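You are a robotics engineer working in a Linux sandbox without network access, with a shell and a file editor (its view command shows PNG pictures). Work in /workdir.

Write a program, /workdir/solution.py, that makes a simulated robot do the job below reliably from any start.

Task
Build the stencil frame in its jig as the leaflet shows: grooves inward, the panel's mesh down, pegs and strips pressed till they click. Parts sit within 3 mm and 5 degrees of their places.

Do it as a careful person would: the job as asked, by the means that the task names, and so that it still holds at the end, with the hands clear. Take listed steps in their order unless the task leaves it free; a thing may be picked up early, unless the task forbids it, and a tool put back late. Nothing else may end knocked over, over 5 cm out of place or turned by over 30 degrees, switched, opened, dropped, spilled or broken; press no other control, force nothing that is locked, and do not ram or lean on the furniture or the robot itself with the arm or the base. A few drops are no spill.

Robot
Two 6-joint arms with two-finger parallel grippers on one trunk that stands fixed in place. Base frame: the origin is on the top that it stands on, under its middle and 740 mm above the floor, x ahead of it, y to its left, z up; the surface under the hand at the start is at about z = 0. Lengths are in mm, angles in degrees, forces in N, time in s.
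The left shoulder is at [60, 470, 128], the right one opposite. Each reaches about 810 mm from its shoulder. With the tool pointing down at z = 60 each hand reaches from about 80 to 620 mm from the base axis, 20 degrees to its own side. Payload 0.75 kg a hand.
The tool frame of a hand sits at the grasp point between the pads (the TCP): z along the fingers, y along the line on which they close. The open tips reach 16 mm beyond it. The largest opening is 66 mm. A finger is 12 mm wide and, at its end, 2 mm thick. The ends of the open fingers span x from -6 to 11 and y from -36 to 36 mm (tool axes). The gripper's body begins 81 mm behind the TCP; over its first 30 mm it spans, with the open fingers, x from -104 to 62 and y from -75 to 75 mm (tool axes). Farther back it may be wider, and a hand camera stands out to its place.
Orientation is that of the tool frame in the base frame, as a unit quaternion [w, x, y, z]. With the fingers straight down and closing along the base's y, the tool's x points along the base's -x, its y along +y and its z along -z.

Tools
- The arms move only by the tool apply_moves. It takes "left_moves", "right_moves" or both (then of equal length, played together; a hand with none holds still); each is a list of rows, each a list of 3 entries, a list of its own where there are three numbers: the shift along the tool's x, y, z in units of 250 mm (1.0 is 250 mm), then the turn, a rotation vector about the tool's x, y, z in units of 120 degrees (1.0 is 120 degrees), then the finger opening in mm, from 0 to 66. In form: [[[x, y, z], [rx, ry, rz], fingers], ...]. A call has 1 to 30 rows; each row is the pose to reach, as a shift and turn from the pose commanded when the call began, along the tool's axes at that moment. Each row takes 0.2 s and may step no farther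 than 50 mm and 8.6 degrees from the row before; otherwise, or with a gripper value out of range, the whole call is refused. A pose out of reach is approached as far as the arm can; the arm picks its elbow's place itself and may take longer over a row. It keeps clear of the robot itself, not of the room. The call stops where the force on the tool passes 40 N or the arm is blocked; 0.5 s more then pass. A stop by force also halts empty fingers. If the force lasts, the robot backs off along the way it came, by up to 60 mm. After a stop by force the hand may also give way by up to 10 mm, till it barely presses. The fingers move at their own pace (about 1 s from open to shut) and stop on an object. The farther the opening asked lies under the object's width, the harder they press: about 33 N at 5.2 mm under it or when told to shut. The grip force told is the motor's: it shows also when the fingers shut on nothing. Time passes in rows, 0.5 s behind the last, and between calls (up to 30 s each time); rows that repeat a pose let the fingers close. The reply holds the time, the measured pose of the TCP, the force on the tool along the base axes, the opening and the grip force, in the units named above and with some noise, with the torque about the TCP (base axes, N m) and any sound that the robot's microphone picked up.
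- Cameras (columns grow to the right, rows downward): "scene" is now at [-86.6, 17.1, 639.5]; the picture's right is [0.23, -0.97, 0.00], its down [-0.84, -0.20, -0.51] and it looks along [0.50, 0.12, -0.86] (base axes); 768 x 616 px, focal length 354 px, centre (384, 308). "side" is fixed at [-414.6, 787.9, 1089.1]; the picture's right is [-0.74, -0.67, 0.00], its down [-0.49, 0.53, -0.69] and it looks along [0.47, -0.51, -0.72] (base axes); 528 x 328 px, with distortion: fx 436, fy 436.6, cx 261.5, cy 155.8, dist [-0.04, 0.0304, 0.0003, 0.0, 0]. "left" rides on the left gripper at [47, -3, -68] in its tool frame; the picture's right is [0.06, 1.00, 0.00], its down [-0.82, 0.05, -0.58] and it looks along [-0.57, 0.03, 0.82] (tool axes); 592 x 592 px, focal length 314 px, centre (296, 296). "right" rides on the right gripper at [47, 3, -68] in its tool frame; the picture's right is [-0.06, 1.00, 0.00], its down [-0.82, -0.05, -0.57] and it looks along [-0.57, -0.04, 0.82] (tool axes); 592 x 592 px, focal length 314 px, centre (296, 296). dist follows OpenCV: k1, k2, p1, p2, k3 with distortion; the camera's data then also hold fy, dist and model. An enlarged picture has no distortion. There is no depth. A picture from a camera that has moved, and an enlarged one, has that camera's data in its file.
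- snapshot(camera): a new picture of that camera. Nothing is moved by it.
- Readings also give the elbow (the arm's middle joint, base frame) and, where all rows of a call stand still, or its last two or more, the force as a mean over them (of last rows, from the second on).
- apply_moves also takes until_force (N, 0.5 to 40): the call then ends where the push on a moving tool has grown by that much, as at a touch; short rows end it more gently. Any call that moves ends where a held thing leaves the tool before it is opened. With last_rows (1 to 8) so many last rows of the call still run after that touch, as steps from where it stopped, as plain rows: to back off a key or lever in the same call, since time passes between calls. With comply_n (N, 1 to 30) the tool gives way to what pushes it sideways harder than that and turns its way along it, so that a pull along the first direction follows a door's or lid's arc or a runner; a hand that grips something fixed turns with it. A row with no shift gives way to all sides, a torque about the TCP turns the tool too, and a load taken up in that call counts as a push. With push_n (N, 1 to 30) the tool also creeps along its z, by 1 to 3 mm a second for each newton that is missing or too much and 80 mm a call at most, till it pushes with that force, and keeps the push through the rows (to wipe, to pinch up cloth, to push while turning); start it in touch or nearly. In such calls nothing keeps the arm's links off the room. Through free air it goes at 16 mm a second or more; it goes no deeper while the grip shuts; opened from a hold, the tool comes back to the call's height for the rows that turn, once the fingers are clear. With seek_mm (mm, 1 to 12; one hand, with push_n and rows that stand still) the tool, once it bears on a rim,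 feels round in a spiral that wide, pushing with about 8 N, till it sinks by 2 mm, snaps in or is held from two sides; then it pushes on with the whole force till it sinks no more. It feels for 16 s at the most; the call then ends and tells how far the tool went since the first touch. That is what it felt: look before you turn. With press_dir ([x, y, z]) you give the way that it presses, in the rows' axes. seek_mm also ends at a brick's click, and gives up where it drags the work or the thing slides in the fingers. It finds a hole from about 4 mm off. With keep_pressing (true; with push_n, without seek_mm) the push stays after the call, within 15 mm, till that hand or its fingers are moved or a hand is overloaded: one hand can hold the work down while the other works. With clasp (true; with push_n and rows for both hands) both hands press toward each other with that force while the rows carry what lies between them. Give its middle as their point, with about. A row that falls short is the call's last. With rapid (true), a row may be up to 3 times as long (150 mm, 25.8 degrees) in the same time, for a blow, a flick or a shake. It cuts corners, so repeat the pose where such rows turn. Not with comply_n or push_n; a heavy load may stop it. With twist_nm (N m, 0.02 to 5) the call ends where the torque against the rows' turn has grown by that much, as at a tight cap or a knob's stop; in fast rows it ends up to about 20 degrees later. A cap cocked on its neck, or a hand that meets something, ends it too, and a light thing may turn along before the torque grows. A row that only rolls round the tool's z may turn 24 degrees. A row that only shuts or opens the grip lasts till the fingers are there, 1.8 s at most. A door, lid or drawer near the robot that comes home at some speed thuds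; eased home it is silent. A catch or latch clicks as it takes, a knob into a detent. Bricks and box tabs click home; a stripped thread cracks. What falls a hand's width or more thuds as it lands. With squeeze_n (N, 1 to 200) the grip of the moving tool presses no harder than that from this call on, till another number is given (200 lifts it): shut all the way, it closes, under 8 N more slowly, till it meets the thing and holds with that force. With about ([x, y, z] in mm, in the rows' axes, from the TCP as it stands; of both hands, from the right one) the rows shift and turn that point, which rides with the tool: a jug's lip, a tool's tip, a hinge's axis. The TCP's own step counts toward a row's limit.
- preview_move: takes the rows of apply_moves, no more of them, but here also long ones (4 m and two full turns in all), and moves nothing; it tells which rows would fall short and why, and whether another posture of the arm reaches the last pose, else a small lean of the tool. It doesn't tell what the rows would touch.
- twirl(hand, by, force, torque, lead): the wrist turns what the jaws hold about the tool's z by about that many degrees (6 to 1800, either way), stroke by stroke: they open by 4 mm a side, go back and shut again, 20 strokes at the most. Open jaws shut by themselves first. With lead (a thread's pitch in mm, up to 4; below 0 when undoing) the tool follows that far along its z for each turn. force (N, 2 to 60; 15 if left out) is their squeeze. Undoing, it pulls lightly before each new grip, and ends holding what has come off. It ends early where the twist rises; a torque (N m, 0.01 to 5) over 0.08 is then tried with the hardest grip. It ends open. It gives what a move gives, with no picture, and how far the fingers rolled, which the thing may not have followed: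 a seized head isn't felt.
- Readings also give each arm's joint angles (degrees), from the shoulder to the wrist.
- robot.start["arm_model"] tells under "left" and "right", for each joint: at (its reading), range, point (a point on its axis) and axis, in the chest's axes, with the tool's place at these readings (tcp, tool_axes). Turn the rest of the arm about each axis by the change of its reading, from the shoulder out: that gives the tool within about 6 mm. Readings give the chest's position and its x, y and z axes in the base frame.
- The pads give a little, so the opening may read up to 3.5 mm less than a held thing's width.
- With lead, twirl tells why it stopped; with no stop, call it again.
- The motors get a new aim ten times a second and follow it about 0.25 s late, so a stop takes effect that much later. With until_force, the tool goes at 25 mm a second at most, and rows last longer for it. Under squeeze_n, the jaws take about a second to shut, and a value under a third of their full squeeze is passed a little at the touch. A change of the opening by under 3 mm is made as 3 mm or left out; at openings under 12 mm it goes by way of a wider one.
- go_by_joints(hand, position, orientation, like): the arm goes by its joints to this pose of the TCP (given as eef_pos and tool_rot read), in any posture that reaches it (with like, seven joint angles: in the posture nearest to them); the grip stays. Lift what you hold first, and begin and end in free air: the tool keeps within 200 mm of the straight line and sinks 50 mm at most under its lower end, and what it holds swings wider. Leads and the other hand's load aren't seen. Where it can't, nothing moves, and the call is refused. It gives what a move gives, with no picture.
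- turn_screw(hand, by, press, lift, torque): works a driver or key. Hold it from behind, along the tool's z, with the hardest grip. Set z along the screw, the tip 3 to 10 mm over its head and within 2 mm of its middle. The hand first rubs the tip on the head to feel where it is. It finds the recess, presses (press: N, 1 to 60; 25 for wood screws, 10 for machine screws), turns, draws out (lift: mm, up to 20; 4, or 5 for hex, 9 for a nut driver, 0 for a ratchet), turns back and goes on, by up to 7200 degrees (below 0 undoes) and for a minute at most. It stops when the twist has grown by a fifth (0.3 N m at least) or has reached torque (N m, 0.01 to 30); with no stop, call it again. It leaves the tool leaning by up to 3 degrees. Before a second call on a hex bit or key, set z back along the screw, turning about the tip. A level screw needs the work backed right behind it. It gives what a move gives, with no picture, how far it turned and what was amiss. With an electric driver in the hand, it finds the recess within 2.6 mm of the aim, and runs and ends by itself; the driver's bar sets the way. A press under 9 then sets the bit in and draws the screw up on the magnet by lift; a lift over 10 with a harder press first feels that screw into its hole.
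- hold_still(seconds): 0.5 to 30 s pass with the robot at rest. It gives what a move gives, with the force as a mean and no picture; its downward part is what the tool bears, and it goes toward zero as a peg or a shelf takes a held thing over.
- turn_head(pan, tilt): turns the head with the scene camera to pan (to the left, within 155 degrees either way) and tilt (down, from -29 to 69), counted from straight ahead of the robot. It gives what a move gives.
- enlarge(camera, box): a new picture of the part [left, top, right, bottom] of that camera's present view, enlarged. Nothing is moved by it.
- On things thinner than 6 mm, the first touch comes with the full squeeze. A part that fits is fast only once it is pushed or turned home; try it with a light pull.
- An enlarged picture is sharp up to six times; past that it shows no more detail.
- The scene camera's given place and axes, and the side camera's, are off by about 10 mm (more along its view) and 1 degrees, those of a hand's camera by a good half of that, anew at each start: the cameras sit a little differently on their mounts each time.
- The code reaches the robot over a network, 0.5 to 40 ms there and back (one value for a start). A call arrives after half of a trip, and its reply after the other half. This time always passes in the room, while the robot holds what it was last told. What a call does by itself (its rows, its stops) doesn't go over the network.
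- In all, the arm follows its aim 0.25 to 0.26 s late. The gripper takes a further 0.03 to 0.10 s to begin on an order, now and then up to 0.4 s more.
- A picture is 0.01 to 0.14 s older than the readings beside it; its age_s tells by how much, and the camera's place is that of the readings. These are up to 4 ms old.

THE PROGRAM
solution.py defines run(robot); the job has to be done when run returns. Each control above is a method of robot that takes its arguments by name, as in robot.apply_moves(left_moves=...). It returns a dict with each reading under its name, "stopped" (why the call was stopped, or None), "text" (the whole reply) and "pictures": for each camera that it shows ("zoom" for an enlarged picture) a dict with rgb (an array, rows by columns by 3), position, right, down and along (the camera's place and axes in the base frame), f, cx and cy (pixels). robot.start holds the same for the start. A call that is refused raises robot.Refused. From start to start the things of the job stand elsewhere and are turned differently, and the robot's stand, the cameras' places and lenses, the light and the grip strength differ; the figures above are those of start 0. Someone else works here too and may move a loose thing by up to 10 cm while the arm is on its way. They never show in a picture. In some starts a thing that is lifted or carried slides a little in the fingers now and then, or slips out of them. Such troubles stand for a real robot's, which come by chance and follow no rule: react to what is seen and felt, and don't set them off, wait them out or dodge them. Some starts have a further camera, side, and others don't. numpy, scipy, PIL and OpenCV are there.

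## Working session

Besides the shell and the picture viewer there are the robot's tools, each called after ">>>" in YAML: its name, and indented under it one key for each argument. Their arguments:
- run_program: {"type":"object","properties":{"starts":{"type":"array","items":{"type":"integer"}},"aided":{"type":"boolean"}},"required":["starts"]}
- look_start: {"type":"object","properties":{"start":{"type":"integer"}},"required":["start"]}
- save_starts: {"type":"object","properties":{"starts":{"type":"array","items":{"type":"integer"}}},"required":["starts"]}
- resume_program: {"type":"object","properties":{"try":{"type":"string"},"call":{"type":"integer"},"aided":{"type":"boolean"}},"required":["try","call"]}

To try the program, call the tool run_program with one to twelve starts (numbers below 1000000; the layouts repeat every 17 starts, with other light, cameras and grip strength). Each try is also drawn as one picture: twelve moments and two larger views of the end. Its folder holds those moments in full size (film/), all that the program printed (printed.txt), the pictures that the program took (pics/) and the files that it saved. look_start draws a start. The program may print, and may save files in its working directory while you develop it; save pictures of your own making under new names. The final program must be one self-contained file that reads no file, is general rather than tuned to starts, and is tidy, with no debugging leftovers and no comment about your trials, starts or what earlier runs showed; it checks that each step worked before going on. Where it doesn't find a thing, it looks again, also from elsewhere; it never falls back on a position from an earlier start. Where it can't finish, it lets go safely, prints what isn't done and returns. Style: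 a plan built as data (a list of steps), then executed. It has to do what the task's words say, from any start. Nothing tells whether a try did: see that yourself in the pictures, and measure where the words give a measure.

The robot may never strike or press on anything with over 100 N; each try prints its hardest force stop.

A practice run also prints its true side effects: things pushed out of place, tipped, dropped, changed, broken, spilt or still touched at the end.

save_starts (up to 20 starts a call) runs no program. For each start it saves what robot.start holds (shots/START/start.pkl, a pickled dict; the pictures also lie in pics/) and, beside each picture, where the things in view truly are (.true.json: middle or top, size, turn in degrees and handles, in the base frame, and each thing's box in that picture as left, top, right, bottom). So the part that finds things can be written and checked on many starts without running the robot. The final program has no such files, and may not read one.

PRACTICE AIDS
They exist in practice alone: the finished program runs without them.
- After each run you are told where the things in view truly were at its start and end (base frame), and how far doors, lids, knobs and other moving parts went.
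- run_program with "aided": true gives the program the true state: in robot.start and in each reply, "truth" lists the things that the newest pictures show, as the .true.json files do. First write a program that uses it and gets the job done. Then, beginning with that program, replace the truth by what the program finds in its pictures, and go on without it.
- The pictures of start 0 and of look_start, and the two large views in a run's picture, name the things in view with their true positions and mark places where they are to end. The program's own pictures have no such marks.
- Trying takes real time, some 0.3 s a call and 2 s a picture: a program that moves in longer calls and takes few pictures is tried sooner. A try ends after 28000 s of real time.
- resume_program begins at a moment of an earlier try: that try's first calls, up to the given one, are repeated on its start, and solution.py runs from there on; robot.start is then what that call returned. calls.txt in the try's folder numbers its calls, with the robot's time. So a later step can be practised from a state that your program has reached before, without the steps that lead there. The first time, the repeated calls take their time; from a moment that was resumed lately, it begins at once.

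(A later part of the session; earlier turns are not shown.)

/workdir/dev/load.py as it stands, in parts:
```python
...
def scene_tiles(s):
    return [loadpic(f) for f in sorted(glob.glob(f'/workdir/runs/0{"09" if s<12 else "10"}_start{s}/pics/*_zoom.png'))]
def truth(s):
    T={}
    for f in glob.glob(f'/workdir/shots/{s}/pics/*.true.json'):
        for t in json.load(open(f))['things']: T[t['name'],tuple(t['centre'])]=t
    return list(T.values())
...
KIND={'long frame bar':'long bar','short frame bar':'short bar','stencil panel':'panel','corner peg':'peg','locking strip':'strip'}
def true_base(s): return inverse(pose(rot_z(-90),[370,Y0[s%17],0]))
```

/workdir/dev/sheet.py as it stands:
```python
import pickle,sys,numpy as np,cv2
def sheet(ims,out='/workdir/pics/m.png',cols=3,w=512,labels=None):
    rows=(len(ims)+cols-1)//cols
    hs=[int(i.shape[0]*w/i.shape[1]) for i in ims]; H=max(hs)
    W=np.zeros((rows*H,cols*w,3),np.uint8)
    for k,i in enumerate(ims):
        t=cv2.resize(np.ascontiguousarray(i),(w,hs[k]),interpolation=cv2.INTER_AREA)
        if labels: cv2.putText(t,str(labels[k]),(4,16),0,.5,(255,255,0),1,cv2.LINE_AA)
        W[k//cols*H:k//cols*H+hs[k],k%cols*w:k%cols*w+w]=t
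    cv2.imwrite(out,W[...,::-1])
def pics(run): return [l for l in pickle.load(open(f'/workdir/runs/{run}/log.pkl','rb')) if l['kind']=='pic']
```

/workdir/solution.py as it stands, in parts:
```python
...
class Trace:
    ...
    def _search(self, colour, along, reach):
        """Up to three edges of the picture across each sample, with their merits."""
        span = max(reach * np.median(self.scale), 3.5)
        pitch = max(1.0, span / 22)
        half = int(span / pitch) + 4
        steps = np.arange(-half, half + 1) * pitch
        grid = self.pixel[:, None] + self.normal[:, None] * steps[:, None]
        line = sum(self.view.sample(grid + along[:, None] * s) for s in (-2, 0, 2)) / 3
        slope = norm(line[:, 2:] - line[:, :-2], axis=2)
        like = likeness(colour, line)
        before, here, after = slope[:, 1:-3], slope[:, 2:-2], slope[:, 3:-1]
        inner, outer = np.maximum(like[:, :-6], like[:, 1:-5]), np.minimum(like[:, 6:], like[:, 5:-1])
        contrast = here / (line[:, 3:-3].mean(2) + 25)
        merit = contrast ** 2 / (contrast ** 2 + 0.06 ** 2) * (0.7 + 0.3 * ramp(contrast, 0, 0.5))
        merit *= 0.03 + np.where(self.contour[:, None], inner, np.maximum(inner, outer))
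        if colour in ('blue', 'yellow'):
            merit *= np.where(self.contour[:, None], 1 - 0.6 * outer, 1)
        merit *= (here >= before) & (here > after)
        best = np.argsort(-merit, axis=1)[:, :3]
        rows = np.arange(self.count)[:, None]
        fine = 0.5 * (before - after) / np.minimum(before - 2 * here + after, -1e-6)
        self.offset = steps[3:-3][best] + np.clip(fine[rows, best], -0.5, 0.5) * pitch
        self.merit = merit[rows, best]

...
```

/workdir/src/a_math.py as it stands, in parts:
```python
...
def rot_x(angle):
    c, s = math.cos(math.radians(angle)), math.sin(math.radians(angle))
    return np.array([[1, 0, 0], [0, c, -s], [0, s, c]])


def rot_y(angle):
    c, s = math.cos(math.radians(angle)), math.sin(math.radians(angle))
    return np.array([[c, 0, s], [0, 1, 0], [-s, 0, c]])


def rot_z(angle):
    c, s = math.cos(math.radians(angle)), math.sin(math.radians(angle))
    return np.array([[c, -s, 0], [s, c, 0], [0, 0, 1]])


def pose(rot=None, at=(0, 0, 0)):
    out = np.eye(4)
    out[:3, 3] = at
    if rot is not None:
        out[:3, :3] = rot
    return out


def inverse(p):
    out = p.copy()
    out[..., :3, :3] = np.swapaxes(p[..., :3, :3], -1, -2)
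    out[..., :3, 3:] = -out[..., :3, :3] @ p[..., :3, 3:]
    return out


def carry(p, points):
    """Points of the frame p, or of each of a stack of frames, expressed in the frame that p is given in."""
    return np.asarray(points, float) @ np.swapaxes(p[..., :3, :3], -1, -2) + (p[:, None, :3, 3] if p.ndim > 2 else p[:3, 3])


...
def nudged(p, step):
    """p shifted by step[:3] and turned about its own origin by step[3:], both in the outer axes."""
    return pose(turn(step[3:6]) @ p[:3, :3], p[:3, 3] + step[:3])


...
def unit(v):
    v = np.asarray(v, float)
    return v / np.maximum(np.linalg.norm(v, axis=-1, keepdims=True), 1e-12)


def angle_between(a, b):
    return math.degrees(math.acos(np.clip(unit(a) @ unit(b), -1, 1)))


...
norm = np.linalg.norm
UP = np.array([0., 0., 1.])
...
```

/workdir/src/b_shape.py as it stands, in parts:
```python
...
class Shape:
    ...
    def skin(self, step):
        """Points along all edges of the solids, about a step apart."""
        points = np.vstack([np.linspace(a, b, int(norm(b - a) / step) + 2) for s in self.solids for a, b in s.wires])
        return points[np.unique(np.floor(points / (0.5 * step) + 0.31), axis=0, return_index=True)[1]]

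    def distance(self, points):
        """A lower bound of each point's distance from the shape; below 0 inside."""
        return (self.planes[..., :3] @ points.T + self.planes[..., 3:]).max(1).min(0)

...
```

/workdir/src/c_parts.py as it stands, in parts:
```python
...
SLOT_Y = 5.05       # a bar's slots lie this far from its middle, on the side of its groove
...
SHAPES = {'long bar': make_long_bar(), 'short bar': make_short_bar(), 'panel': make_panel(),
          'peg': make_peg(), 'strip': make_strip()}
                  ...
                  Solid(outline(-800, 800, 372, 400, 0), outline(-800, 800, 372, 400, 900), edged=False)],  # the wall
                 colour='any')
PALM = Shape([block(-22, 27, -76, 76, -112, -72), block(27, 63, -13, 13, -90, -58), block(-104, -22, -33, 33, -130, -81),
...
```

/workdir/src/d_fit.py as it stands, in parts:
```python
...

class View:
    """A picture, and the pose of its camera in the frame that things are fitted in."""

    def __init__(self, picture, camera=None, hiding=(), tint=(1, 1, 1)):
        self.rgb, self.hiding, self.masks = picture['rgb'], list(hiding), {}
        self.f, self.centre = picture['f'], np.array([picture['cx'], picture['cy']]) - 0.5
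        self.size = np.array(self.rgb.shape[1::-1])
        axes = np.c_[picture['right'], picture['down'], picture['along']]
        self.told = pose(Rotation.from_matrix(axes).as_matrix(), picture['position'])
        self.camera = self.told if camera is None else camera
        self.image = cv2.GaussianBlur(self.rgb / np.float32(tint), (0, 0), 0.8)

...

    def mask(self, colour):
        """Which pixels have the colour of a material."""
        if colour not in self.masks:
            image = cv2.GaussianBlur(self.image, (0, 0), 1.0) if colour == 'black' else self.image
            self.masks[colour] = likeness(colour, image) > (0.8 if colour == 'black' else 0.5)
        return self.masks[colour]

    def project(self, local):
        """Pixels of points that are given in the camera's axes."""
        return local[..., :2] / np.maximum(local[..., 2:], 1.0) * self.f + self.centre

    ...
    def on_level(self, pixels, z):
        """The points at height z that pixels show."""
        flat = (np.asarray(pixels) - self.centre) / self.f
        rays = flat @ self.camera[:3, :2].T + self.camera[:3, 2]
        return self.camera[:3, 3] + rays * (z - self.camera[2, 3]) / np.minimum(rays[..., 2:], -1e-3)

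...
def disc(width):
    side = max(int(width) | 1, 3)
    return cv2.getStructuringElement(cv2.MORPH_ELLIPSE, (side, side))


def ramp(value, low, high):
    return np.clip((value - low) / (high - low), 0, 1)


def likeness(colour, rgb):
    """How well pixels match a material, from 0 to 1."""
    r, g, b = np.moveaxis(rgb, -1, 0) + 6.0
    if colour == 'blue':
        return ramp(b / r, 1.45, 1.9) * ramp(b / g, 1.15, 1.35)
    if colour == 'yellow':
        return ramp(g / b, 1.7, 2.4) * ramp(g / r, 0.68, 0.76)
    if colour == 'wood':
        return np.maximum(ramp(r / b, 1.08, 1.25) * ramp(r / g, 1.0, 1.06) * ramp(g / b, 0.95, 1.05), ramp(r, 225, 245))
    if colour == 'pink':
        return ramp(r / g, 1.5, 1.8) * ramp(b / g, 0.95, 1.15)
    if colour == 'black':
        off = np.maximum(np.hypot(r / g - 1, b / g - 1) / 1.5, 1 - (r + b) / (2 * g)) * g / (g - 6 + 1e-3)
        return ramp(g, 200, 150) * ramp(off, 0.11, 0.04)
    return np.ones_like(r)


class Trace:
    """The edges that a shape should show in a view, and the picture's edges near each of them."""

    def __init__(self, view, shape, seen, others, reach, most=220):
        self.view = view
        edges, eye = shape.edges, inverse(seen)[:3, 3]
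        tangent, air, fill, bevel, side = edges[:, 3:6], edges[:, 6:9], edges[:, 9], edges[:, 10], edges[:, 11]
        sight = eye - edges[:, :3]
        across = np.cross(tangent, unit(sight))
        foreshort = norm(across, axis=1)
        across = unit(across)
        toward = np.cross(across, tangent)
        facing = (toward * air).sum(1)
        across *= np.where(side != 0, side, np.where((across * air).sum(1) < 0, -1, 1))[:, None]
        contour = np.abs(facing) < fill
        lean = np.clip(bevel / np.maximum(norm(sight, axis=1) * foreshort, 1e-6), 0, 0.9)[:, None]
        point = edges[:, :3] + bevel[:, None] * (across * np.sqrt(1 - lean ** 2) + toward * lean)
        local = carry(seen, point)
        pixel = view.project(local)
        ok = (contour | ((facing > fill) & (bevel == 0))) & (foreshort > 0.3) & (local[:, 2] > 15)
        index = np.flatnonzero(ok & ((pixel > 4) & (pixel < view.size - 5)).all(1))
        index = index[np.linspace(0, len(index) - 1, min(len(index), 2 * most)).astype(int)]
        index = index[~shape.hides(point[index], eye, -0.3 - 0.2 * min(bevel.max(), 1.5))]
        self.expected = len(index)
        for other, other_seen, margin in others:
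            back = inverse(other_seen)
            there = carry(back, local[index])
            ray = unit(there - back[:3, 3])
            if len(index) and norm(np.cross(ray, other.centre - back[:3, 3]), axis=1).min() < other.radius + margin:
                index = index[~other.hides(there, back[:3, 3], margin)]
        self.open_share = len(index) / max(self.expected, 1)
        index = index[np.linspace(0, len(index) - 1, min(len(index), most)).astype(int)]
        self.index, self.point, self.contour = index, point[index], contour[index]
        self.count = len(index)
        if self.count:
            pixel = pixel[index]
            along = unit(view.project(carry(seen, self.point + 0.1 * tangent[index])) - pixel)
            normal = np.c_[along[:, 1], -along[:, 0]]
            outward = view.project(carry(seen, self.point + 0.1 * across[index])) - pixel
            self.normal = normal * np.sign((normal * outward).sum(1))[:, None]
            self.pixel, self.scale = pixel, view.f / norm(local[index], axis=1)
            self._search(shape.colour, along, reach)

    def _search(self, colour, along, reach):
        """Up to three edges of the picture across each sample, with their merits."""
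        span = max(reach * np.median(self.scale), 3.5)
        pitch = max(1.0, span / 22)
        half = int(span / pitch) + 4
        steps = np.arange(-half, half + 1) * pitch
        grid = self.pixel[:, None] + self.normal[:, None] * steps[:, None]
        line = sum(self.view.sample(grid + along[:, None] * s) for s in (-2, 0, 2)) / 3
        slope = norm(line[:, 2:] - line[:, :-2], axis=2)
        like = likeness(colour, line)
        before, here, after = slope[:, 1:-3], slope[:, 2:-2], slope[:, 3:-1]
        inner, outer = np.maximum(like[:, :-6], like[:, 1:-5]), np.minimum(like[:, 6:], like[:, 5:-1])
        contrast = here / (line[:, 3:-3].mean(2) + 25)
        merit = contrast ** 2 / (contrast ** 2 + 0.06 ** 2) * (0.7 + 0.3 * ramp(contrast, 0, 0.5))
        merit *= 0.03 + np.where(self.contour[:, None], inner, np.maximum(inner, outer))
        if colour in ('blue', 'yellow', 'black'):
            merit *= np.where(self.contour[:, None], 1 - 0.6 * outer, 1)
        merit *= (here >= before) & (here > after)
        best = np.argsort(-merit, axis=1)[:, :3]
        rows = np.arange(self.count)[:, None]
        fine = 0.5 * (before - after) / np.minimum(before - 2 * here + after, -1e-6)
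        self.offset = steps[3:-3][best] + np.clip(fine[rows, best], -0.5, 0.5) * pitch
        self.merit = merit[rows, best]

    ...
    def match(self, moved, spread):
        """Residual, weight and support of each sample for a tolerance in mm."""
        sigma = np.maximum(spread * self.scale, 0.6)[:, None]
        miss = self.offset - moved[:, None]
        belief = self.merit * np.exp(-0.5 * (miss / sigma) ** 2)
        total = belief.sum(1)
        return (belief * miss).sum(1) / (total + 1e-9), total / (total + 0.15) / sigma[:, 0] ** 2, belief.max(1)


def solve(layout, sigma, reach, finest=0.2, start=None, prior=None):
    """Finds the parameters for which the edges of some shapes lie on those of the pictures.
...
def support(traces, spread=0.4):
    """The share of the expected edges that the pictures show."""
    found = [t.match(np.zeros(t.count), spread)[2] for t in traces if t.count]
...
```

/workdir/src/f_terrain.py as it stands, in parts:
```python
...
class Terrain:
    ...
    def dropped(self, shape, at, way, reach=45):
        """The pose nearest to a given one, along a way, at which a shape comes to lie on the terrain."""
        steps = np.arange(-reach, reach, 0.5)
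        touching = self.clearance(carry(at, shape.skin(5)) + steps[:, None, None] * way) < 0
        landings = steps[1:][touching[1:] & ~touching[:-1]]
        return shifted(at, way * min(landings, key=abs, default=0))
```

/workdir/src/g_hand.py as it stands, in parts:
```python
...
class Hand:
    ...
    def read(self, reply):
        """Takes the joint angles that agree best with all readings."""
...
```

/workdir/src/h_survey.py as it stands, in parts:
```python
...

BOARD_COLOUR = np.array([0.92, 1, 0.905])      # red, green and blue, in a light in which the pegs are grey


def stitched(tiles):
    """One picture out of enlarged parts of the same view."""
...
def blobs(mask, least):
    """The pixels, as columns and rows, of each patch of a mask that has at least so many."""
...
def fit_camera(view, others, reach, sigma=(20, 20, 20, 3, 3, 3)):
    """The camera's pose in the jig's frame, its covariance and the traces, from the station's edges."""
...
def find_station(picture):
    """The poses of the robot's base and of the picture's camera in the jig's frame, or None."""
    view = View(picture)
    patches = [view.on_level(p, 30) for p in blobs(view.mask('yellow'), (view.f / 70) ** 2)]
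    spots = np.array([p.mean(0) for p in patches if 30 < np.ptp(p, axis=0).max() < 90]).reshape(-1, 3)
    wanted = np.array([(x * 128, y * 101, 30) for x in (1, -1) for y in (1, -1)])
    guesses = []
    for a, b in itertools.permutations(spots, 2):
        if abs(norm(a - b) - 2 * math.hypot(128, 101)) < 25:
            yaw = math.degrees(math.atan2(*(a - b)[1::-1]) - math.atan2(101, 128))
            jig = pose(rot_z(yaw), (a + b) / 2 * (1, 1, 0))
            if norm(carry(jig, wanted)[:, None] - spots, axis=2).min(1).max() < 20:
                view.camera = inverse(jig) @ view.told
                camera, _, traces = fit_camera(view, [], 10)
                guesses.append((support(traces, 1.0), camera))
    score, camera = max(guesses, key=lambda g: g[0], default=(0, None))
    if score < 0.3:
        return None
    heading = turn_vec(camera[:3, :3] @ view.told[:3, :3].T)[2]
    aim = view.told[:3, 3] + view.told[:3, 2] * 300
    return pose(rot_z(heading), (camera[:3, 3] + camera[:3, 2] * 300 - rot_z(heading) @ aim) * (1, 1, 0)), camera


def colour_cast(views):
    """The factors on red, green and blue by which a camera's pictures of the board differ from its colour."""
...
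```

View /workdir/pics/m.png

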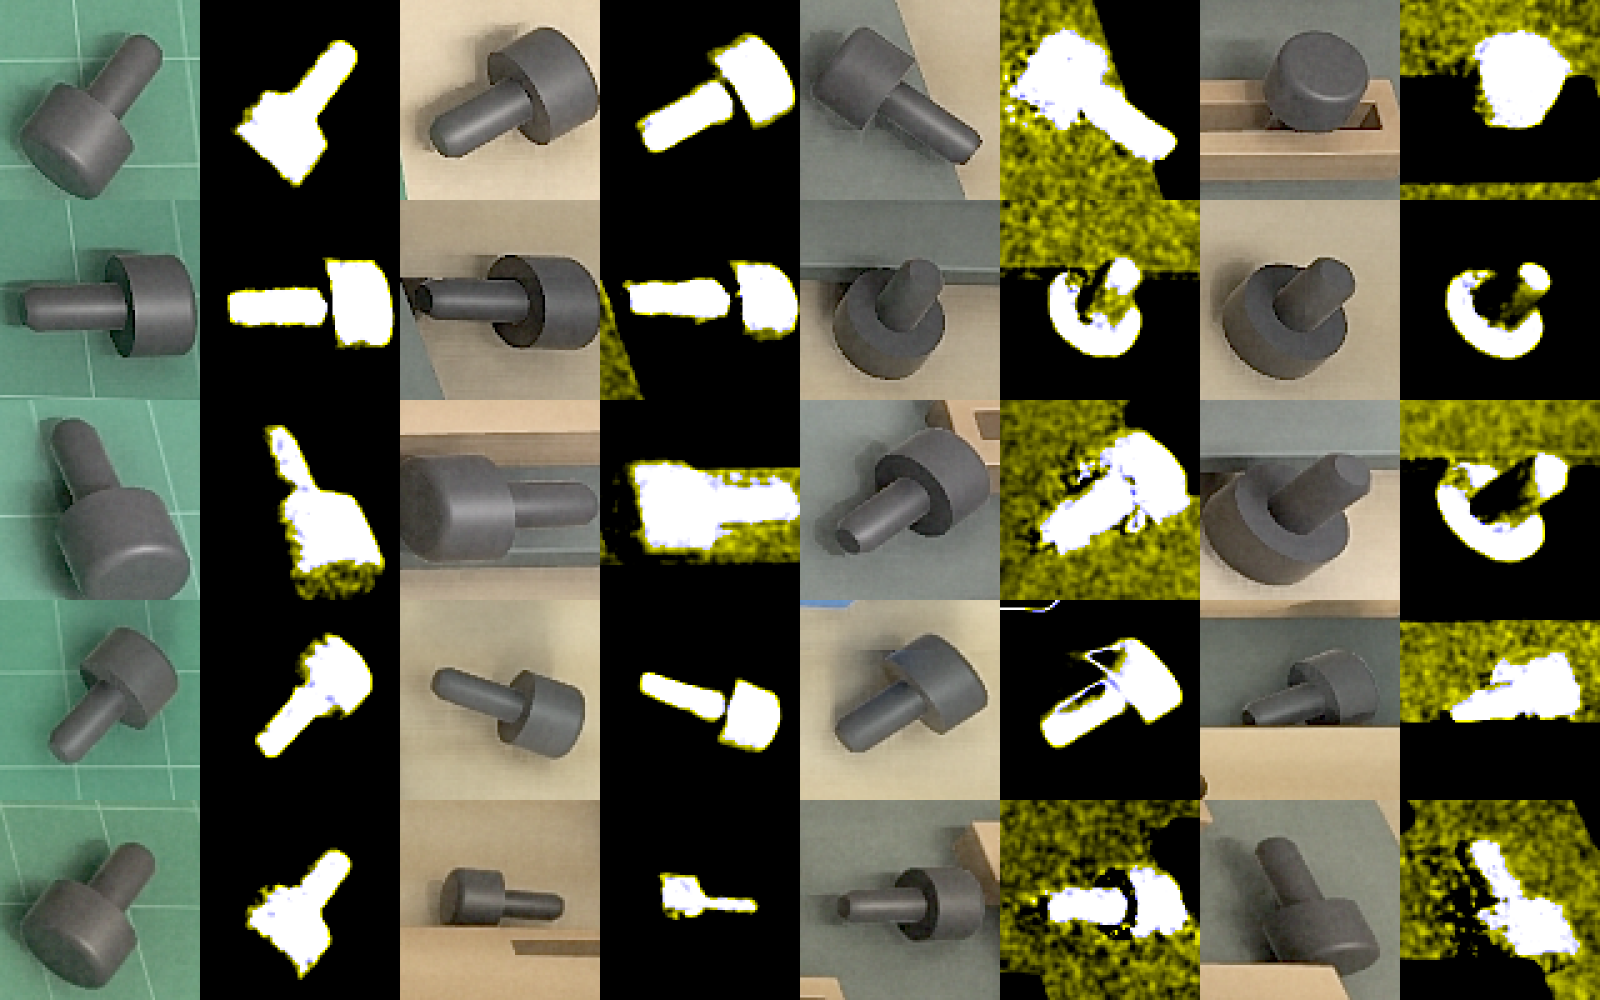

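```bash
cd /workdir && export OMP_NUM_THREADS=1 OPENBLAS_NUM_THREADS=1; python3 - <<'E'
p='/workdir/src/d_fit.py'; s=open(p).read()
old=s[s.index('    def mask(self'):s.index('    def project')]
new='''    def evidence(self, colour):
        """For each pixel, 1 where it surely shows a material, -1 where it surely doesn't."""
        if colour not in self.maps:
            self.maps[colour] = greyness(self.image, self.scale) if colour == 'black' else 2 * likeness(colour, self.image) - 1
        return self.maps[colour]

'''
s=s.replace(old,new).replace("self.hiding, self.masks","self.hiding, self.maps")
old=s[s.index("        off = np.maximum(np.hypot"):s.index("    return np.ones_like(r)")]
s=s.replace(old,"        return ramp(g, 200, 150) * ramp(np.hypot(r / g - 1, b / g - 1), 0.32, 0.2)\n")
s=s.replace("if colour in ('blue', 'yellow', 'black'):","if colour in ('blue', 'yellow'):")
s=s.replace('''class Trace:''','''def greyness(image, scale):
    """Evidence of the pegs' grey. Their sides mirror what they lie on, so a dark board colour tells nothing."""
    r, g, b = cv2.split(cv2.GaussianBlur(image, (0, 0), 1.0) + 2)
    u, v = r / g, b / g
    tinge, off_board = cv2.magnitude(u - 1, v - 1), cv2.magnitude(u - BOARD_COLOUR[0], v - BOARD_COLOUR[2])
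    board = g[::4, ::4][off_board[::4, ::4] < 0.03]
    level = float(np.median(board)) if len(board) > 300 else 95.0
    grey = ramp(off_board, 0.055, 0.09) * ramp(tinge, 0.22, 0.15) * ramp(g, 170, 130)
    other = np.maximum(ramp(tinge, 0.24, 0.31), ramp(off_board, 0.07, 0.04) * ramp(g / level, 0.55, 0.75))
    return cv2.morphologyEx(grey, cv2.MORPH_OPEN, disc(min(2.5 * scale, 7))) - np.maximum(other, ramp(g, 150, 190))


class Trace:''')
s=s.replace("class View:","BOARD_COLOUR = (0.92, 1, 0.905)     # red, green and blue, in a light in which the pegs are grey\n\n\nclass View:")
# inner rounded edges
s=s.replace("""        point = edges[:, :3] + bevel[:, None] * (across * np.sqrt(1 - lean ** 2) + toward * lean)
""","""        crest = np.where(contour[:, None], across * np.sqrt(1 - lean ** 2) + toward * lean, air)
        point = edges[:, :3] + bevel[:, None] * crest
""")
s=s.replace("ok = (contour | ((facing > fill) & (bevel == 0))) &","ok = (contour | ((facing > fill) & (bevel * view.f < 4 * local[:, 2]))) &")
s=s.replace("""        self.count = len(index)
        if self.count:""","""        self.count, self.trust = len(index), np.where(contour | (bevel == 0), 1, 0.3)[index]
        if self.count:""")
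s=s.replace("total / (total + 0.15) / sigma[:, 0] ** 2,","self.trust * total / (total + 0.15) / sigma[:, 0] ** 2,")
open(p,'w').write(s)
p='/workdir/src/h_survey.py'; s=open(p).read()
s=s.replace("BOARD_COLOUR = np.array([0.92, 1, 0.905])      # red, green and blue, in a light in which the pegs are grey\n\n\n","")
s=s.replace("view.mask('yellow')","view.evidence('yellow') > 0")
open(p,'w').write(s)
p='/workdir/src/f_terrain.py'; s=open(p).read()
s=s.replace("steps = np.arange(-reach, reach, 0.5)","steps = np.arange(-reach, reach, 0.5 if reach < 20 else 1.0)")
open(p,'w').write(s)
E
cat > src/i_find.py <<'E'
# ---------------------------------------------------------------- finding the parts

KIT = {'long bar': 2, 'short bar': 2, 'peg': 4, 'panel': 1, 'strip': 6}
RESTING = {'long bar': [rot_x(a) for a in (0, 90, 180, 270)],       # the ways in which a part can lie
           'short bar': [rot_x(a) for a in (0, 90, 180, 270)],
           'panel': [np.eye(3)],
           'strip': [rot_x(a) for a in (0, 40, -40, 90, -90, 180)],
           'peg': [rot_y(a) for a in (92, 73, 106, 0, 180)]}
SURE = {'long bar': 0.5, 'short bar': 0.5, 'panel': 0.4, 'strip': 0.3, 'peg': 0.25}     # least score of a true find
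SMALL = ('peg', 'strip')
ORIGIN = np.eye(4)


class Part:
    """A part of the kit, with the views that show it where it is now."""

    def __init__(self, kind, at, views=(), score=0.0):
        self.kind, self.shape, self.pose = kind, SHAPES[kind], at
        self.views, self.score = list(views), score
        self.place = None

    @property
    def body(self):
        return self.shape, self.pose

    def overlaps(self, other):
        inside = other.shape.distance(carry(inverse(other.pose) @ self.pose, self.shape.skin(5))) < 1
        return inside.mean() > 0.3 or norm(self.pose[:3, 3] - other.pose[:3, 3]) < 9


def around(point, bodies, reach):
    return [(shape, at) for shape, at in bodies if shape.distance(carry(inverse(at), [point]))[0] < reach]


def fit_pose(shape, guess, views, bodies, reach, sigma=(10, 10, 10, 8, 8, 15), ground=None):
    """The pose of a shape that fits the views best, and its traces. With a ground, it is brought to rest on that."""
    near = around(guess[:3, 3], bodies, shape.radius + 40)
    backs = [inverse(view.camera) for view in views]
    hiding = [[(s, back @ at, 0.5) for s, at in near] + view.hiding for view, back in zip(views, backs)]
    way = unit(guess[:3, 3] - views[-1].camera[:3, 3])

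    def fitted(start, span, slack):
        x, _, traces = solve(lambda x: [(v, shape, b @ nudged(start, x), h) for v, b, h in zip(views, backs, hiding)],
                             sigma, span, prior=lambda x: np.array([x[:3] @ way / slack]))
        return nudged(start, x), traces

    if ground is None:
        return fitted(guess, reach, math.inf)
    at, traces = fitted(guess, reach, shape.radius / 4)
    landed = ground.dropped(shape, at, way, 220 / shape.radius)
    return fitted(landed, 1.0, 1.0) if norm(landed - at) > 1 else (at, traces)


def outline_mask(view, shape, at, low, size):
    """The pixels that a shape covers in a window of a view."""
    mask = np.zeros(size[::-1], np.uint8)
    seen = inverse(view.camera) @ at
    for solid in shape.solids:
        local = carry(seen, solid.corners)
        if local[:, 2].max() > 5:
            pixels = np.clip(view.project(local) - low, -8000, 8000)
            cv2.fillConvexPoly(mask, cv2.convexHull((pixels * 8).round().astype(np.int32)), 1, shift=3)
    return mask > 0


class Patch:
    """The evidence for a small part in a window of a view, less what other things explain or may hide."""

    def __init__(self, view, kind, point, radius, bodies):
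        self.view, self.shape = view, SHAPES[kind]
        middle, half = view.pixels(point), radius * view.f / norm(point - view.camera[:3, 3]) * 1.3
        self.low, self.size = (middle - half).astype(int), np.array([int(2 * half)] * 2)
        move = np.c_[np.eye(2), -self.low]
        self.map = cv2.warpAffine(view.evidence(self.shape.colour), move, tuple(self.size.tolist()), flags=cv2.INTER_NEAREST)
        for shape, at in around(point, bodies, radius + 40) + [(s, view.camera @ seen) for s, seen, _ in view.hiding]:
            mask = outline_mask(view, shape, at, self.low, self.size)
            if shape.colour in (self.shape.colour, None):
                self.map[cv2.dilate(mask.astype(np.uint8), disc(5)) > 0] = 0
            else:
                self.map[mask & (self.map < 0)] *= 0.3

    def agreement(self, at):
        """From 0 to 1, how well the part's outline at a pose agrees with the evidence."""
        own = outline_mask(self.view, self.shape, at, self.low, self.size)
        ring = cv2.dilate(own.astype(np.uint8), np.ones((self.size[0] // 12 | 1,) * 2, np.uint8)) > own
        wrong = np.maximum(-self.map[own], 0).sum() + np.maximum(self.map[ring], 0).sum()
        right = np.maximum(self.map[own], 0).sum()
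        return (right + 10) / (right + wrong + 10)

    def best_place(self, at):
        """The evidence under the outline where it fits best, and the part's pose there."""
        own = outline_mask(self.view, self.shape, at, self.low, self.size).astype(np.uint8)
        x, y, w, h = cv2.boundingRect(own)
        if w * h == 0:
            return 0, at
        _, value, _, corner = cv2.minMaxLoc(cv2.matchTemplate(self.map, np.float32(own[y:y + h, x:x + w]), cv2.TM_CCORR))
        return value, pose(at[:3, :3], self.view.on_level(self.view.pixels(at[:3, 3]) + corner - (x, y), at[2, 3]))


def oddness(kind, at):
    """Degrees from the nearest way in which the part could lie on a level top."""
    if kind == 'peg':
        return min(abs(angle_between(at[2, :3], UP) - angle_between(lie[2], UP)) for lie in RESTING[kind])
    return min(angle_between(at[2, :3], lie[2]) for lie in RESTING[kind])


def rated(kind, guess, views, bodies, reach, ground=None, **how):
    """The part that fits the views best near a guess, with a score from 0 to 1."""
    at, traces = fit_pose(SHAPES[kind], guess, views, bodies, reach, ground=ground, **how)
    counts = [t.count for t in traces]
    score = support(traces, 0.4) * min(1, sum(counts) / 35)
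    if kind in SMALL and sum(counts):
        patches = [Patch(view, kind, at[:3, 3], SHAPES[kind].radius, bodies) for view, n in zip(views, counts) if n]
        score *= np.average([p.agreement(at) for p in patches], weights=[n for n in counts if n])
    return Part(kind, at, views, score)


def long_axis(points):
    """Middle, direction in degrees, length and width of the narrowest box round some points on a level."""
    middle, (a, b), angle = cv2.minAreaRect(points[:, :2].astype(np.float32))
    return np.r_[middle, points[0, 2]], angle + (0 if a > b else 90), max(a, b), min(a, b)


def outline_guesses(view, kind, point, bodies, ground):
    """For each way of lying, the poses near a point at which a small part's outline covers its colour best."""
    shape = SHAPES[kind]
    patch, way = Patch(view, kind, point, 1.6 * shape.radius, bodies), unit(point - view.camera[:3, 3])
    guesses, yaws = [], range(0, 360, 15) if kind == 'peg' else range(0, 180, 6)
    for lie in RESTING[kind]:
        point = pose(lie, point)[:3, 3]
        tried = [patch.best_place(pose(rot_z(yaw) @ lie, point)) for yaw in (yaws if kind != 'peg' or abs(lie[2, 2]) < 0.9 else [0])]
        tried.sort(key=lambda t: -t[0])
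        if kind == 'strip':
            yaw = math.degrees(math.atan2(tried[0][1][1, 0], tried[0][1][0, 0]))
            yaws = yaw + np.arange(-9, 10, 3)
        guesses += [tried[0]] + [t for t in tried if kind == 'peg' and t[1][:3, 2] @ tried[0][1][:3, 2] < 0.8][:1]
    most = max(value for value, _ in guesses)
    return [ground.dropped(shape, at, way) for value, at in guesses if value > max(0.6 * most, 25 * view.scale ** 2)]


def small_guesses(view, kind, free, bodies, ground):
    mask = ((view.evidence(SHAPES[kind].colour) > 0.5) & free).astype(np.uint8)
    mask = cv2.morphologyEx(cv2.morphologyEx(mask, cv2.MORPH_OPEN, disc(3.5 * view.scale)), cv2.MORPH_CLOSE, disc(4 * view.scale))
    for patch in blobs(mask, SHAPES[kind].radius ** 2 / 10 * view.scale ** 2):
        points = view.on_level(patch, 15)
        if np.ptp(points, axis=0).max() < 6 * SHAPES[kind].radius and on_table(points.mean(0)):
            yield outline_guesses(view, kind, points.mean(0), bodies, ground)


def panel_guesses(view, kind, free, bodies, ground):
    mask = cv2.morphologyEx(((view.evidence('pink') > 0) & free).astype(np.uint8), cv2.MORPH_CLOSE, disc(4 * view.scale))
    for patch in blobs(mask, 5000 * view.scale ** 2):
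        middle, yaw, _, _ = long_axis(view.on_level(patch[::5], 27))
        away = unit((middle - view.camera[:3, 3]) * (1, 1, 0))
        yield [pose(rot_z(yaw), middle - 8 * UP + away * step) for step in (-4, 2, 8)]


def bar_guesses(view, kind, free, bodies, ground):
    red = view.image[..., 0]
    mask = (red < 0.75 * cv2.morphologyEx(red, cv2.MORPH_CLOSE, disc(10 * view.scale))) & (view.evidence('wood') > 0) & free
    for patch in blobs(mask, 120 * view.scale ** 2):
        middle, yaw, length, width = long_axis(view.on_level(patch, 25))
        if 50 < length < 72 and width < 11:
            way = unit(middle - view.camera[:3, 3])
            yield [ground.dropped(SHAPES[kind], pose(rot_z(yaw + flip), middle) @ pose(at=(x, -SLOT_Y, -10)), way)
                   for flip in (0, 180) for x in ((-45, 45) if kind == 'long bar' else (0,))]


GUESSES = {'long bar': bar_guesses, 'short bar': bar_guesses, 'panel': panel_guesses, 'strip': small_guesses, 'peg': small_guesses}


def on_table(point):
    return abs(point[0]) < 760 and -440 < point[1] < 375


def best_of(kind, guesses, views, bodies, ground):
    """The best fit that any of some guesses leads to; fits that could lie so by themselves come first."""
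    fits = [rated(kind, guess, views, bodies, 2.5 if kind in SMALL else 6, ground) for guess in guesses]
    return max(fits, key=lambda p: p.score * (1 - 0.3 * ramp(oddness(kind, p.pose), 4, 20)), default=Part(kind, ORIGIN))


def search(view, kinds, known, ground, scenery):
    """Parts of some kinds that a view shows besides the known ones."""
    found = []

    def lacking(kind):
        return sum(p.kind == kind for p in known + found) < KIT[kind]

    for _ in range(3):
        bodies, before, fits = scenery + [p.body for p in known + found], len(found), []
        for kind in filter(lacking, kinds):
            taken = [outline_mask(view, s, at, 0, view.size) for s, at in bodies if s.colour in (SHAPES[kind].colour, None)]
            free = cv2.erode(np.uint8(~np.any(taken, axis=0)), disc(3 * view.scale)) > 0
            fits += [best_of(kind, guesses, [view], bodies, ground) for guesses in GUESSES[kind](view, kind, free, bodies, ground)]
        for part in sorted(fits, key=lambda p: -p.score):
            if part.score > SURE[part.kind] and lacking(part.kind) and not any(part.overlaps(p) for p in known + found):
                found.append(part)
        if len(found) == before:
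            break
    return found
E
sed -i "s/^                 colour='any')/                 colour=None)/" src/c_parts.py; time python3 dev/t_survey.py all
```

```text
   0 long bar [-387. -137.   19.] 0 err [-3.6  2.2 -5.1] 1 0.77
   0 long bar [-300.  -71.   19.] 0 err [-3.6  3.6 -6.5] 1 0.81
   0 short bar [295.  78.  19.] 0 err [ 1.1  2.6 -3.1] 1 0.85
   0 strip [235. -75.  21.] 0 err [ 1.5  2.7 -5.7] 1 0.96
   0 strip [235. -28.  21.] 0 err [ 2.3  4.9 -8.2] 2 0.94
   0 peg [369. -75.  25.] 0 err [-3.4 -4.5  9.4] 12 0.65
0 [1.8, 2.0, 1.3];    1 long bar [-378. -131.   19.] 0 err [-3.6  2.2 -5.3] 1 0.8
   1 long bar [-300.  -71.   19.] 0 err [-3.5  3.4 -6.3] 1 0.8
   1 strip [205.  -5.  18.] 0 err [  2.7   6.9 -10.7] 4 0.79
   1 strip [450.  22.  15.] 49 err [-4.4 -6.7  8.1] 47 0.7
   1 strip [ 331. -202.    9.] 0 err [ 3.8  2.  -6.9] 5 0.74
1 [2.1, 1.6, 2.1];    2 long bar [-300. -135.   19.] 0 err [-2.4  1.7 -4.6] 1 0.89
   2 long bar [-300.  -71.   19.] 0 err [-3.2  3.1 -6. ] 1 0.8
   2 short bar [295.  78.  19.] 0 err [ 1.2  2.6 -3.1] 1 0.82
   2 strip [471. -77.   9.] 180 err [-0.7 -1.1 -7.6] 0 0.62
   2 strip [235. -28.  21.] 0 err [ 1.5  2.8 -5.3] 1 0.95
   2 strip [308.  -4.  17.] 40 err [ 2.8  4.1 -6.2] 36 0.67
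   2 strip [476.  62.   9.] 180 err [ 0.5  0.2 -8.8] 1 0.66
2 [1.5, 0.9, 1.5];    3 long bar [-300.  -71.   19.] 0 err [-2.8  2.9 -5.7] 1 0.83
   3 short bar [295. 140.  19.] 0 err [ 1.4  3.2 -3.3] 1 0.76
3 [1.5, 1.3, 1.6];    4 long bar [-326. -140.   19.] 0 err [-2.2  1.9 -4.8] 1 0.87
   4 long bar [-300.  -71.   19.] 0 err [-2.5  3.1 -5.8] 1 0.8
   4 short bar [295.  78.  19.] 0 err [ 1.5  2.9 -3.4] 1 0.86
   4 short bar [259. 215.  15.] 4 err [ 1.1  3.3 -3.1] 4 0.86
   4 peg [ 182. -211.    9.] 92 err [ 1.7 -0.  -1.4] 74 0.52
   4 peg [ 355. -206.   15.] 180 err [-96.9  30.8  -0.6] 180 0.6
   4 peg FALSE [-507. -230.    9.] 0.42
4 [1.1, 1.1, 1.1];    5 long bar [-287. -157.   19.] 0 err [-3.4  2.2 -4.9] 1 0.87
   5 long bar [-300.  -71.   19.] 0 err [-4.2  3.5 -5.9] 1 0.84
   5 short bar [367. 191.  10.] 0 err [ 1.9  6.5 -6.6] 2 0.75
5 [1.2, 1.4, 0.9];    6 short bar [295.  78.  19.] 0 err [ 2.6  3.2 -4. ] 1 0.85
   6 strip [256. -95.  17.] 40 err [ 2.5  1.7 -4.7] 31 0.64
   6 strip [409. -43.  17.] 40 err [ 10.4   8.  -13.5] 40 0.65
   6 peg [ 374. -176.   15.] 180 err [ 6.3  3.  -6.8] 78 0.39
6 [1.3, 1.5, 1.3];    7 long bar [-300.  -71.   19.] 0 err [-2.8  2.5 -4.8] 1 0.79
   7 short bar [295.  78.  19.] 0 err [ 1.1  2.4 -3. ] 1 0.81
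   7 short bar [307. 213.  15.] 5 err [ 2.7  5.5 -5.7] 4 0.67
   7 strip [235. -75.  21.] 0 err [ 1.5  2.6 -5.5] 1 0.96
   7 strip [ 340. -200.    8.] 40 err [ 1.8  0.8 -4.9] 29 0.79
   7 strip [235.  19.  21.] 0 err [ 2.2  5.1 -7.5] 2 0.93
   7 strip [ 466. -186.    9.] 0 err [-9.5 -5.3 13.5] 32 0.5
7 [1.3, 1.1, 1.1];    8 long bar [-279. -160.   19.] 0 err [-2.8  2.  -6. ] 1 0.81
   8 long bar [-300.  -71.   19.] 0 err [-3.4  3.2 -6.3] 1 0.7
   8 short bar [375. 184.  16.] 11 err [ 1.5  2.4 -3. ] 12 0.79
   8 strip [235. -75.  21.] 0 err [ 1.7  2.9 -6.4] 1 0.82
   8 strip [ 392. -186.   12.] 90 err [ 2.2  2.2 -5.1] 88 0.52
   8 strip [456.  26.  14.] 45 err [ 3.2  4.7 -6.1] 45 0.79
8 [1.1, 0.8, 1.4];    9 long bar [-300. -135.   19.] 0 err [-2.6  1.9 -4.8] 1 0.89
   9 long bar [-300.  -71.   19.] 0 err [-3.5  3.4 -6.4] 1 0.82
   9 short bar [295.  78.  19.] 0 err [ 1.4  3.4 -4.2] 1 0.81
   9 short bar [326. 184.  15.] 12 err [ 1.7  3.9 -3.8] 11 0.64
   9 strip [ 225. -213.    9.] 0 err [ 1.7  1.5 -6.5] 2 0.86
   9 strip [ 469. -118.    8.] 40 err [ 2.7  2.  -4.5] 37 0.45
9 [1.3, 1.1, 1.4];    10 long bar [-300. -135.   19.] 0 err [-2.3  1.4 -4.1] 1 0.89
   10 long bar [-300.  -71.   19.] 0 err [-3.3  2.8 -5.7] 1 0.81
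   10 short bar [295.  78.  19.] 0 err [ 1.5  3.6 -4.3] 1 0.78
   10 strip [ 293. -216.    9.] 0 err [ 2.3  2.  -7.6] 2 0.89
   10 strip [235. -28.  21.] 0 err [ 1.7  3.6 -6.5] 2 0.95
   10 strip [ 435. -190.    9.] 0 err [ 2.8  2.  -6.2] 3 0.78
   10 strip [235.  19.  21.] 0 err [ 1.8  4.4 -6.8] 2 0.95
10 [1.3, 1.1, 1.2];    11 long bar [-324. -148.   19.] 0 err [-2.6  1.6 -4.8] 1 0.91
   11 long bar [-300.  -71.   19.] 0 err [-3.4  3.4 -6.4] 1 0.82
   11 short bar [295.  78.  19.] 0 err [ 1.4  3.1 -3.9] 1 0.83
   11 strip [ 194. -221.    9.] 0 err [ 1.3  1.4 -6.8] 1 0.89
   11 strip [469. -81.   9.] 0 err [ 2.9  2.4 -6.1] 2 0.79
11 [1.3, 1.1, 1.6];    12 long bar [-372. -141.   19.] 0 err [-3.4  2.  -4.9] 1 0.79
   12 long bar [-300.  -71.   19.] 0 err [-3.   2.9 -5.4] 1 0.89
   12 strip [ 470. -147.    8.] 40 err [-4.3 -2.7  6.2] 40 0.79
   12 strip [198.  -5.  18.] 0 err [ 1.   2.7 -5. ] 1 0.91
   12 strip [460. -57.   8.] 40 err [ 2.8  2.8 -5.3] 38 0.55
12 [1.8, 1.3, 0.9];    13 long bar [-300. -135.   19.] 0 err [-3.   1.8 -4.6] 1 0.82
   13 long bar [-300.  -71.   19.] 0 err [-4.7  3.7 -6.8] 1 0.77
   13 panel [-313.  169.   19.] 5 err [ 12.1 -22.7  16.7] 4 0.71
   13 panel FALSE [-301.  146.   36.] 0.71
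   13 strip [235. -75.  21.] 0 err [ 0.5  2.1 -4.6] 2 0.95
   13 strip [ 354. -176.    8.] 40 err [  3.9   4.7 -10.9] 39 0.68
   13 strip [355.  19.  21.] 0 err [ 2.2  4.5 -6.8] 2 0.91
   13 peg [313. 200.  15.] 180 err [ 1.1  5.8 -5.4] 93 0.48
13 [1.1, 0.9, 1.1];    14 long bar [-300.  -71.   19.] 0 err [-1.7  2.3 -4.6] 1 0.8
   14 short bar [274.  85.  19.] 0 err [ 1.5  2.7 -3.2] 1 0.85
   14 panel [-387.   90.   19.] 0 err [-4.5  8.2 -4.9] 4 0.59
   14 strip [ 471. -115.    9.] 1 err [ 4.2  2.2 -5.5] 4 0.48
   14 peg [ 417. -178.   15.] 180 err [ 74.1 -39.2  -7.5] 73 0.51
   14 peg FALSE [ 491. -217.    7.] 0.51
14 [1.1, 1.0, 1.3];    15 short bar [295.  78.  19.] 0 err [ 2.7  3.1 -3.7] 1 0.84
   15 short bar [295. 140.  19.] 0 err [ 2.5  3.4 -3.6] 1 0.78
   15 strip [438.   3.  18.] 0 err [ 3.4  2.5 -4.6] 2 0.74
   15 strip [355.  -1.  17.] 40 err [ 7.6  6.  -9.6] 36 0.69
   15 peg [ 171. -228.    9.] 92 err [231.5 124.3   9.5] 92 0.58
   15 peg [279. 181.   9.] 92 err [ 0.9 -3.4  2.9] 105 0.43
   15 peg FALSE [745. -38.  14.] 0.27
15 [1.2, 0.9, 1.1];    16 short bar [295.  78.  19.] 0 err [ 3.2  3.8 -4.7] 1 0.8
   16 strip [278. 224.   9.] 0 err [ 3.1  4.9 -5.5] 2 0.74
16 [1.3, 1.0, 1.2]; 
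short bar 16 mean [ 0.69  1.38 -1.43  0.56  0.77] sd [0.48 0.82 0.94 0.6  0.07] min score [0.66 0.69 0.7 ]
panel 15 mean [-0.8   0.76 -1.86  0.31  0.71] sd [0.6  0.82 0.3  0.74 0.08] min score [0.61 0.62 0.64]
strip 66 mean [ 0.03 -0.21 -0.77  0.82  0.79] sd [0.38 0.45 0.57 1.65 0.13] min score [0.41 0.53 0.54]
peg 60 mean [ 0.15 -0.22 -0.21 -0.3   0.66] sd [0.37 0.33 0.42 0.96 0.12] min score [0.34 0.41 0.42]
long bar 9 mean [-0.75  0.67 -2.77  0.73  0.83] sd [0.43 0.73 0.53 0.26 0.05] min score [0.77 0.77 0.77]
real	1m22.324s
user	1m18.815s
sys	0m4.895s
```

View /workdir/pics/m.png

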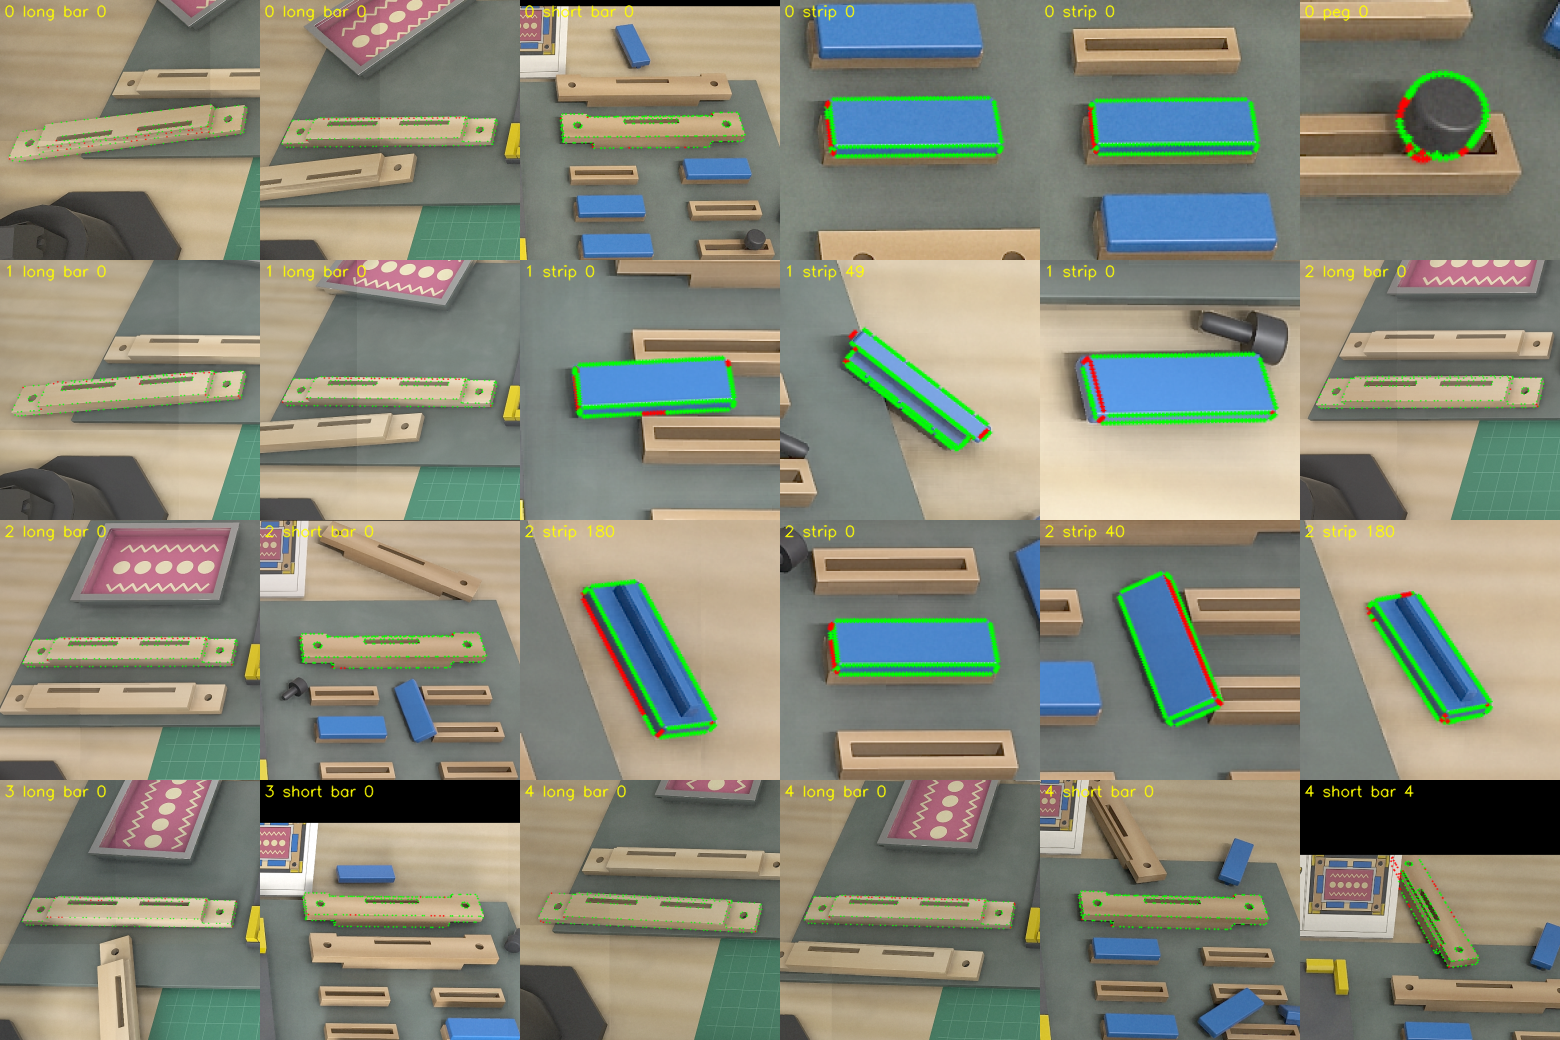

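```bash
cd /workdir && export OMP_NUM_THREADS=1 OPENBLAS_NUM_THREADS=1; cat > /tmp/a.py <<'E'
import sys; sys.path.insert(0,'/workdir/dev')
from load import *
ST=pickle.load(open('/workdir/dev/station.pkl','rb'))
R={}
for s in (0,2,3,5,9,13,15,16):
    p=stitched(scene_tiles(s)); v=View(p,ST[s][1]); v=View(p,fit_camera(v,[],1.5)[0],tint=colour_cast([v]))
    L=[(KIND[t['name']],true_base(s)@pose(rot_z(t['yaw']),t['centre'])) for t in truth(s) if t['name'] in KIND and t['tilt']==0 and t['yaw']==-90]
    for k,at in L:
        sh=SHAPES[k]; t=Trace(v,sh,inverse(v.camera)@at,[],2.0,most=900); m,w,b=t.match(np.zeros(t.count),1.0)
        for i,mm,bb,sc,c in zip(t.index,m,b,t.scale,t.contour):
            e=sh.edges[i]
            if bb>.3 and abs(e[4])>.999: R.setdefault((k,round(e[0],1),round(e[2],1),bool(c)),[]).append(mm/sc)
            if bb>.3 and abs(e[3])>.999: R.setdefault((k+' long',round(e[1],1),round(e[2],1),bool(c)),[]).append(mm/sc)
for k in sorted(R):
    if len(R[k])>25: print(k[0],*map(float,k[1:3]),'contour' if k[3] else '',len(R[k]),np.round(np.median(R[k]),2),np.round(np.std(R[k]),2))
E
python3 /tmp/a.py
```

```text
long bar -130.0 0.0 contour 187 -0.03 0.26
long bar -95.0 10.0 contour 162 -0.11 0.16
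long bar -75.5 10.0  33 -0.21 0.14
long bar -14.5 10.0 contour 33 -0.38 0.18
long bar 14.5 10.0  33 -0.25 0.12
long bar 75.5 10.0 contour 33 -0.45 0.21
long bar 95.0 0.0  187 -0.15 0.3
long bar 95.0 10.0  165 0.27 0.13
long bar 130.0 -10.0 contour 187 -0.33 0.15
long bar 130.0 0.0  187 0.01 0.1
long bar long -17.0 -10.0 contour 1430 0.04 0.19
long bar long -17.0 0.0  373 0.47 0.23
long bar long -17.0 10.0  1045 0.5 0.21
long bar long 1.9 10.0 contour 682 -0.41 0.19
long bar long 8.2 10.0  668 0.63 0.19
long bar long 12.0 10.0 contour 935 1.07 0.56
long bar long 17.0 0.0 contour 346 -0.56 0.2
long bar long 17.0 5.0 contour 1045 -0.62 0.17
panel -99.5 10.0 contour 48 -0.23 0.09
panel -89.5 10.0  40 0.83 0.15
panel 89.5 10.0 contour 40 0.26 0.08
panel 99.5 10.0  48 0.17 0.09
panel long -69.5 10.0  67 0.61 0.21
panel long -59.4 10.0 contour 61 -0.43 0.11
panel long 59.4 10.0  61 0.89 0.15
panel long 69.5 10.0 contour 67 -0.62 0.06
short bar -100.0 0.0 contour 204 -0.13 0.32
short bar -100.0 10.0  234 0.03 0.16
short bar -71.0 10.0 contour 37 0.07 0.09
short bar -65.3 -10.0 contour 46 -0.25 0.3
short bar -30.5 10.0 contour 39 -0.17 0.07
short bar 30.5 10.0  39 -0.25 0.17
short bar 71.0 10.0  39 0.0 0.13
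short bar 100.0 10.0 contour 233 0.06 0.09
short bar long -17.0 -10.0 contour 857 -0.23 0.25
short bar long -17.0 0.0 contour 442 0.12 0.18
short bar long -17.0 10.0  1295 0.19 0.18
short bar long -4.5 10.0 contour 26 0.14 0.14
short bar long 1.9 10.0 contour 403 -0.01 0.09
short bar long 4.5 10.0  26 0.4 0.26
short bar long 8.2 10.0  403 0.31 0.25
short bar long 12.0 10.0 contour 930 0.16 0.23
short bar long 17.0 5.0 contour 919 -0.16 0.27
short bar long 17.0 10.0 contour 384 -0.09 0.17
strip -33.0 1.5 contour 152 -0.05 0.41
strip -33.0 7.5  196 0.17 0.22
strip 33.0 7.5 contour 196 -0.24 0.16
strip long -10.5 1.5 contour 616 0.73 0.07
strip long -10.5 7.5  616 0.09 0.12
strip long 10.5 7.5 contour 616 -0.71 0.08
```

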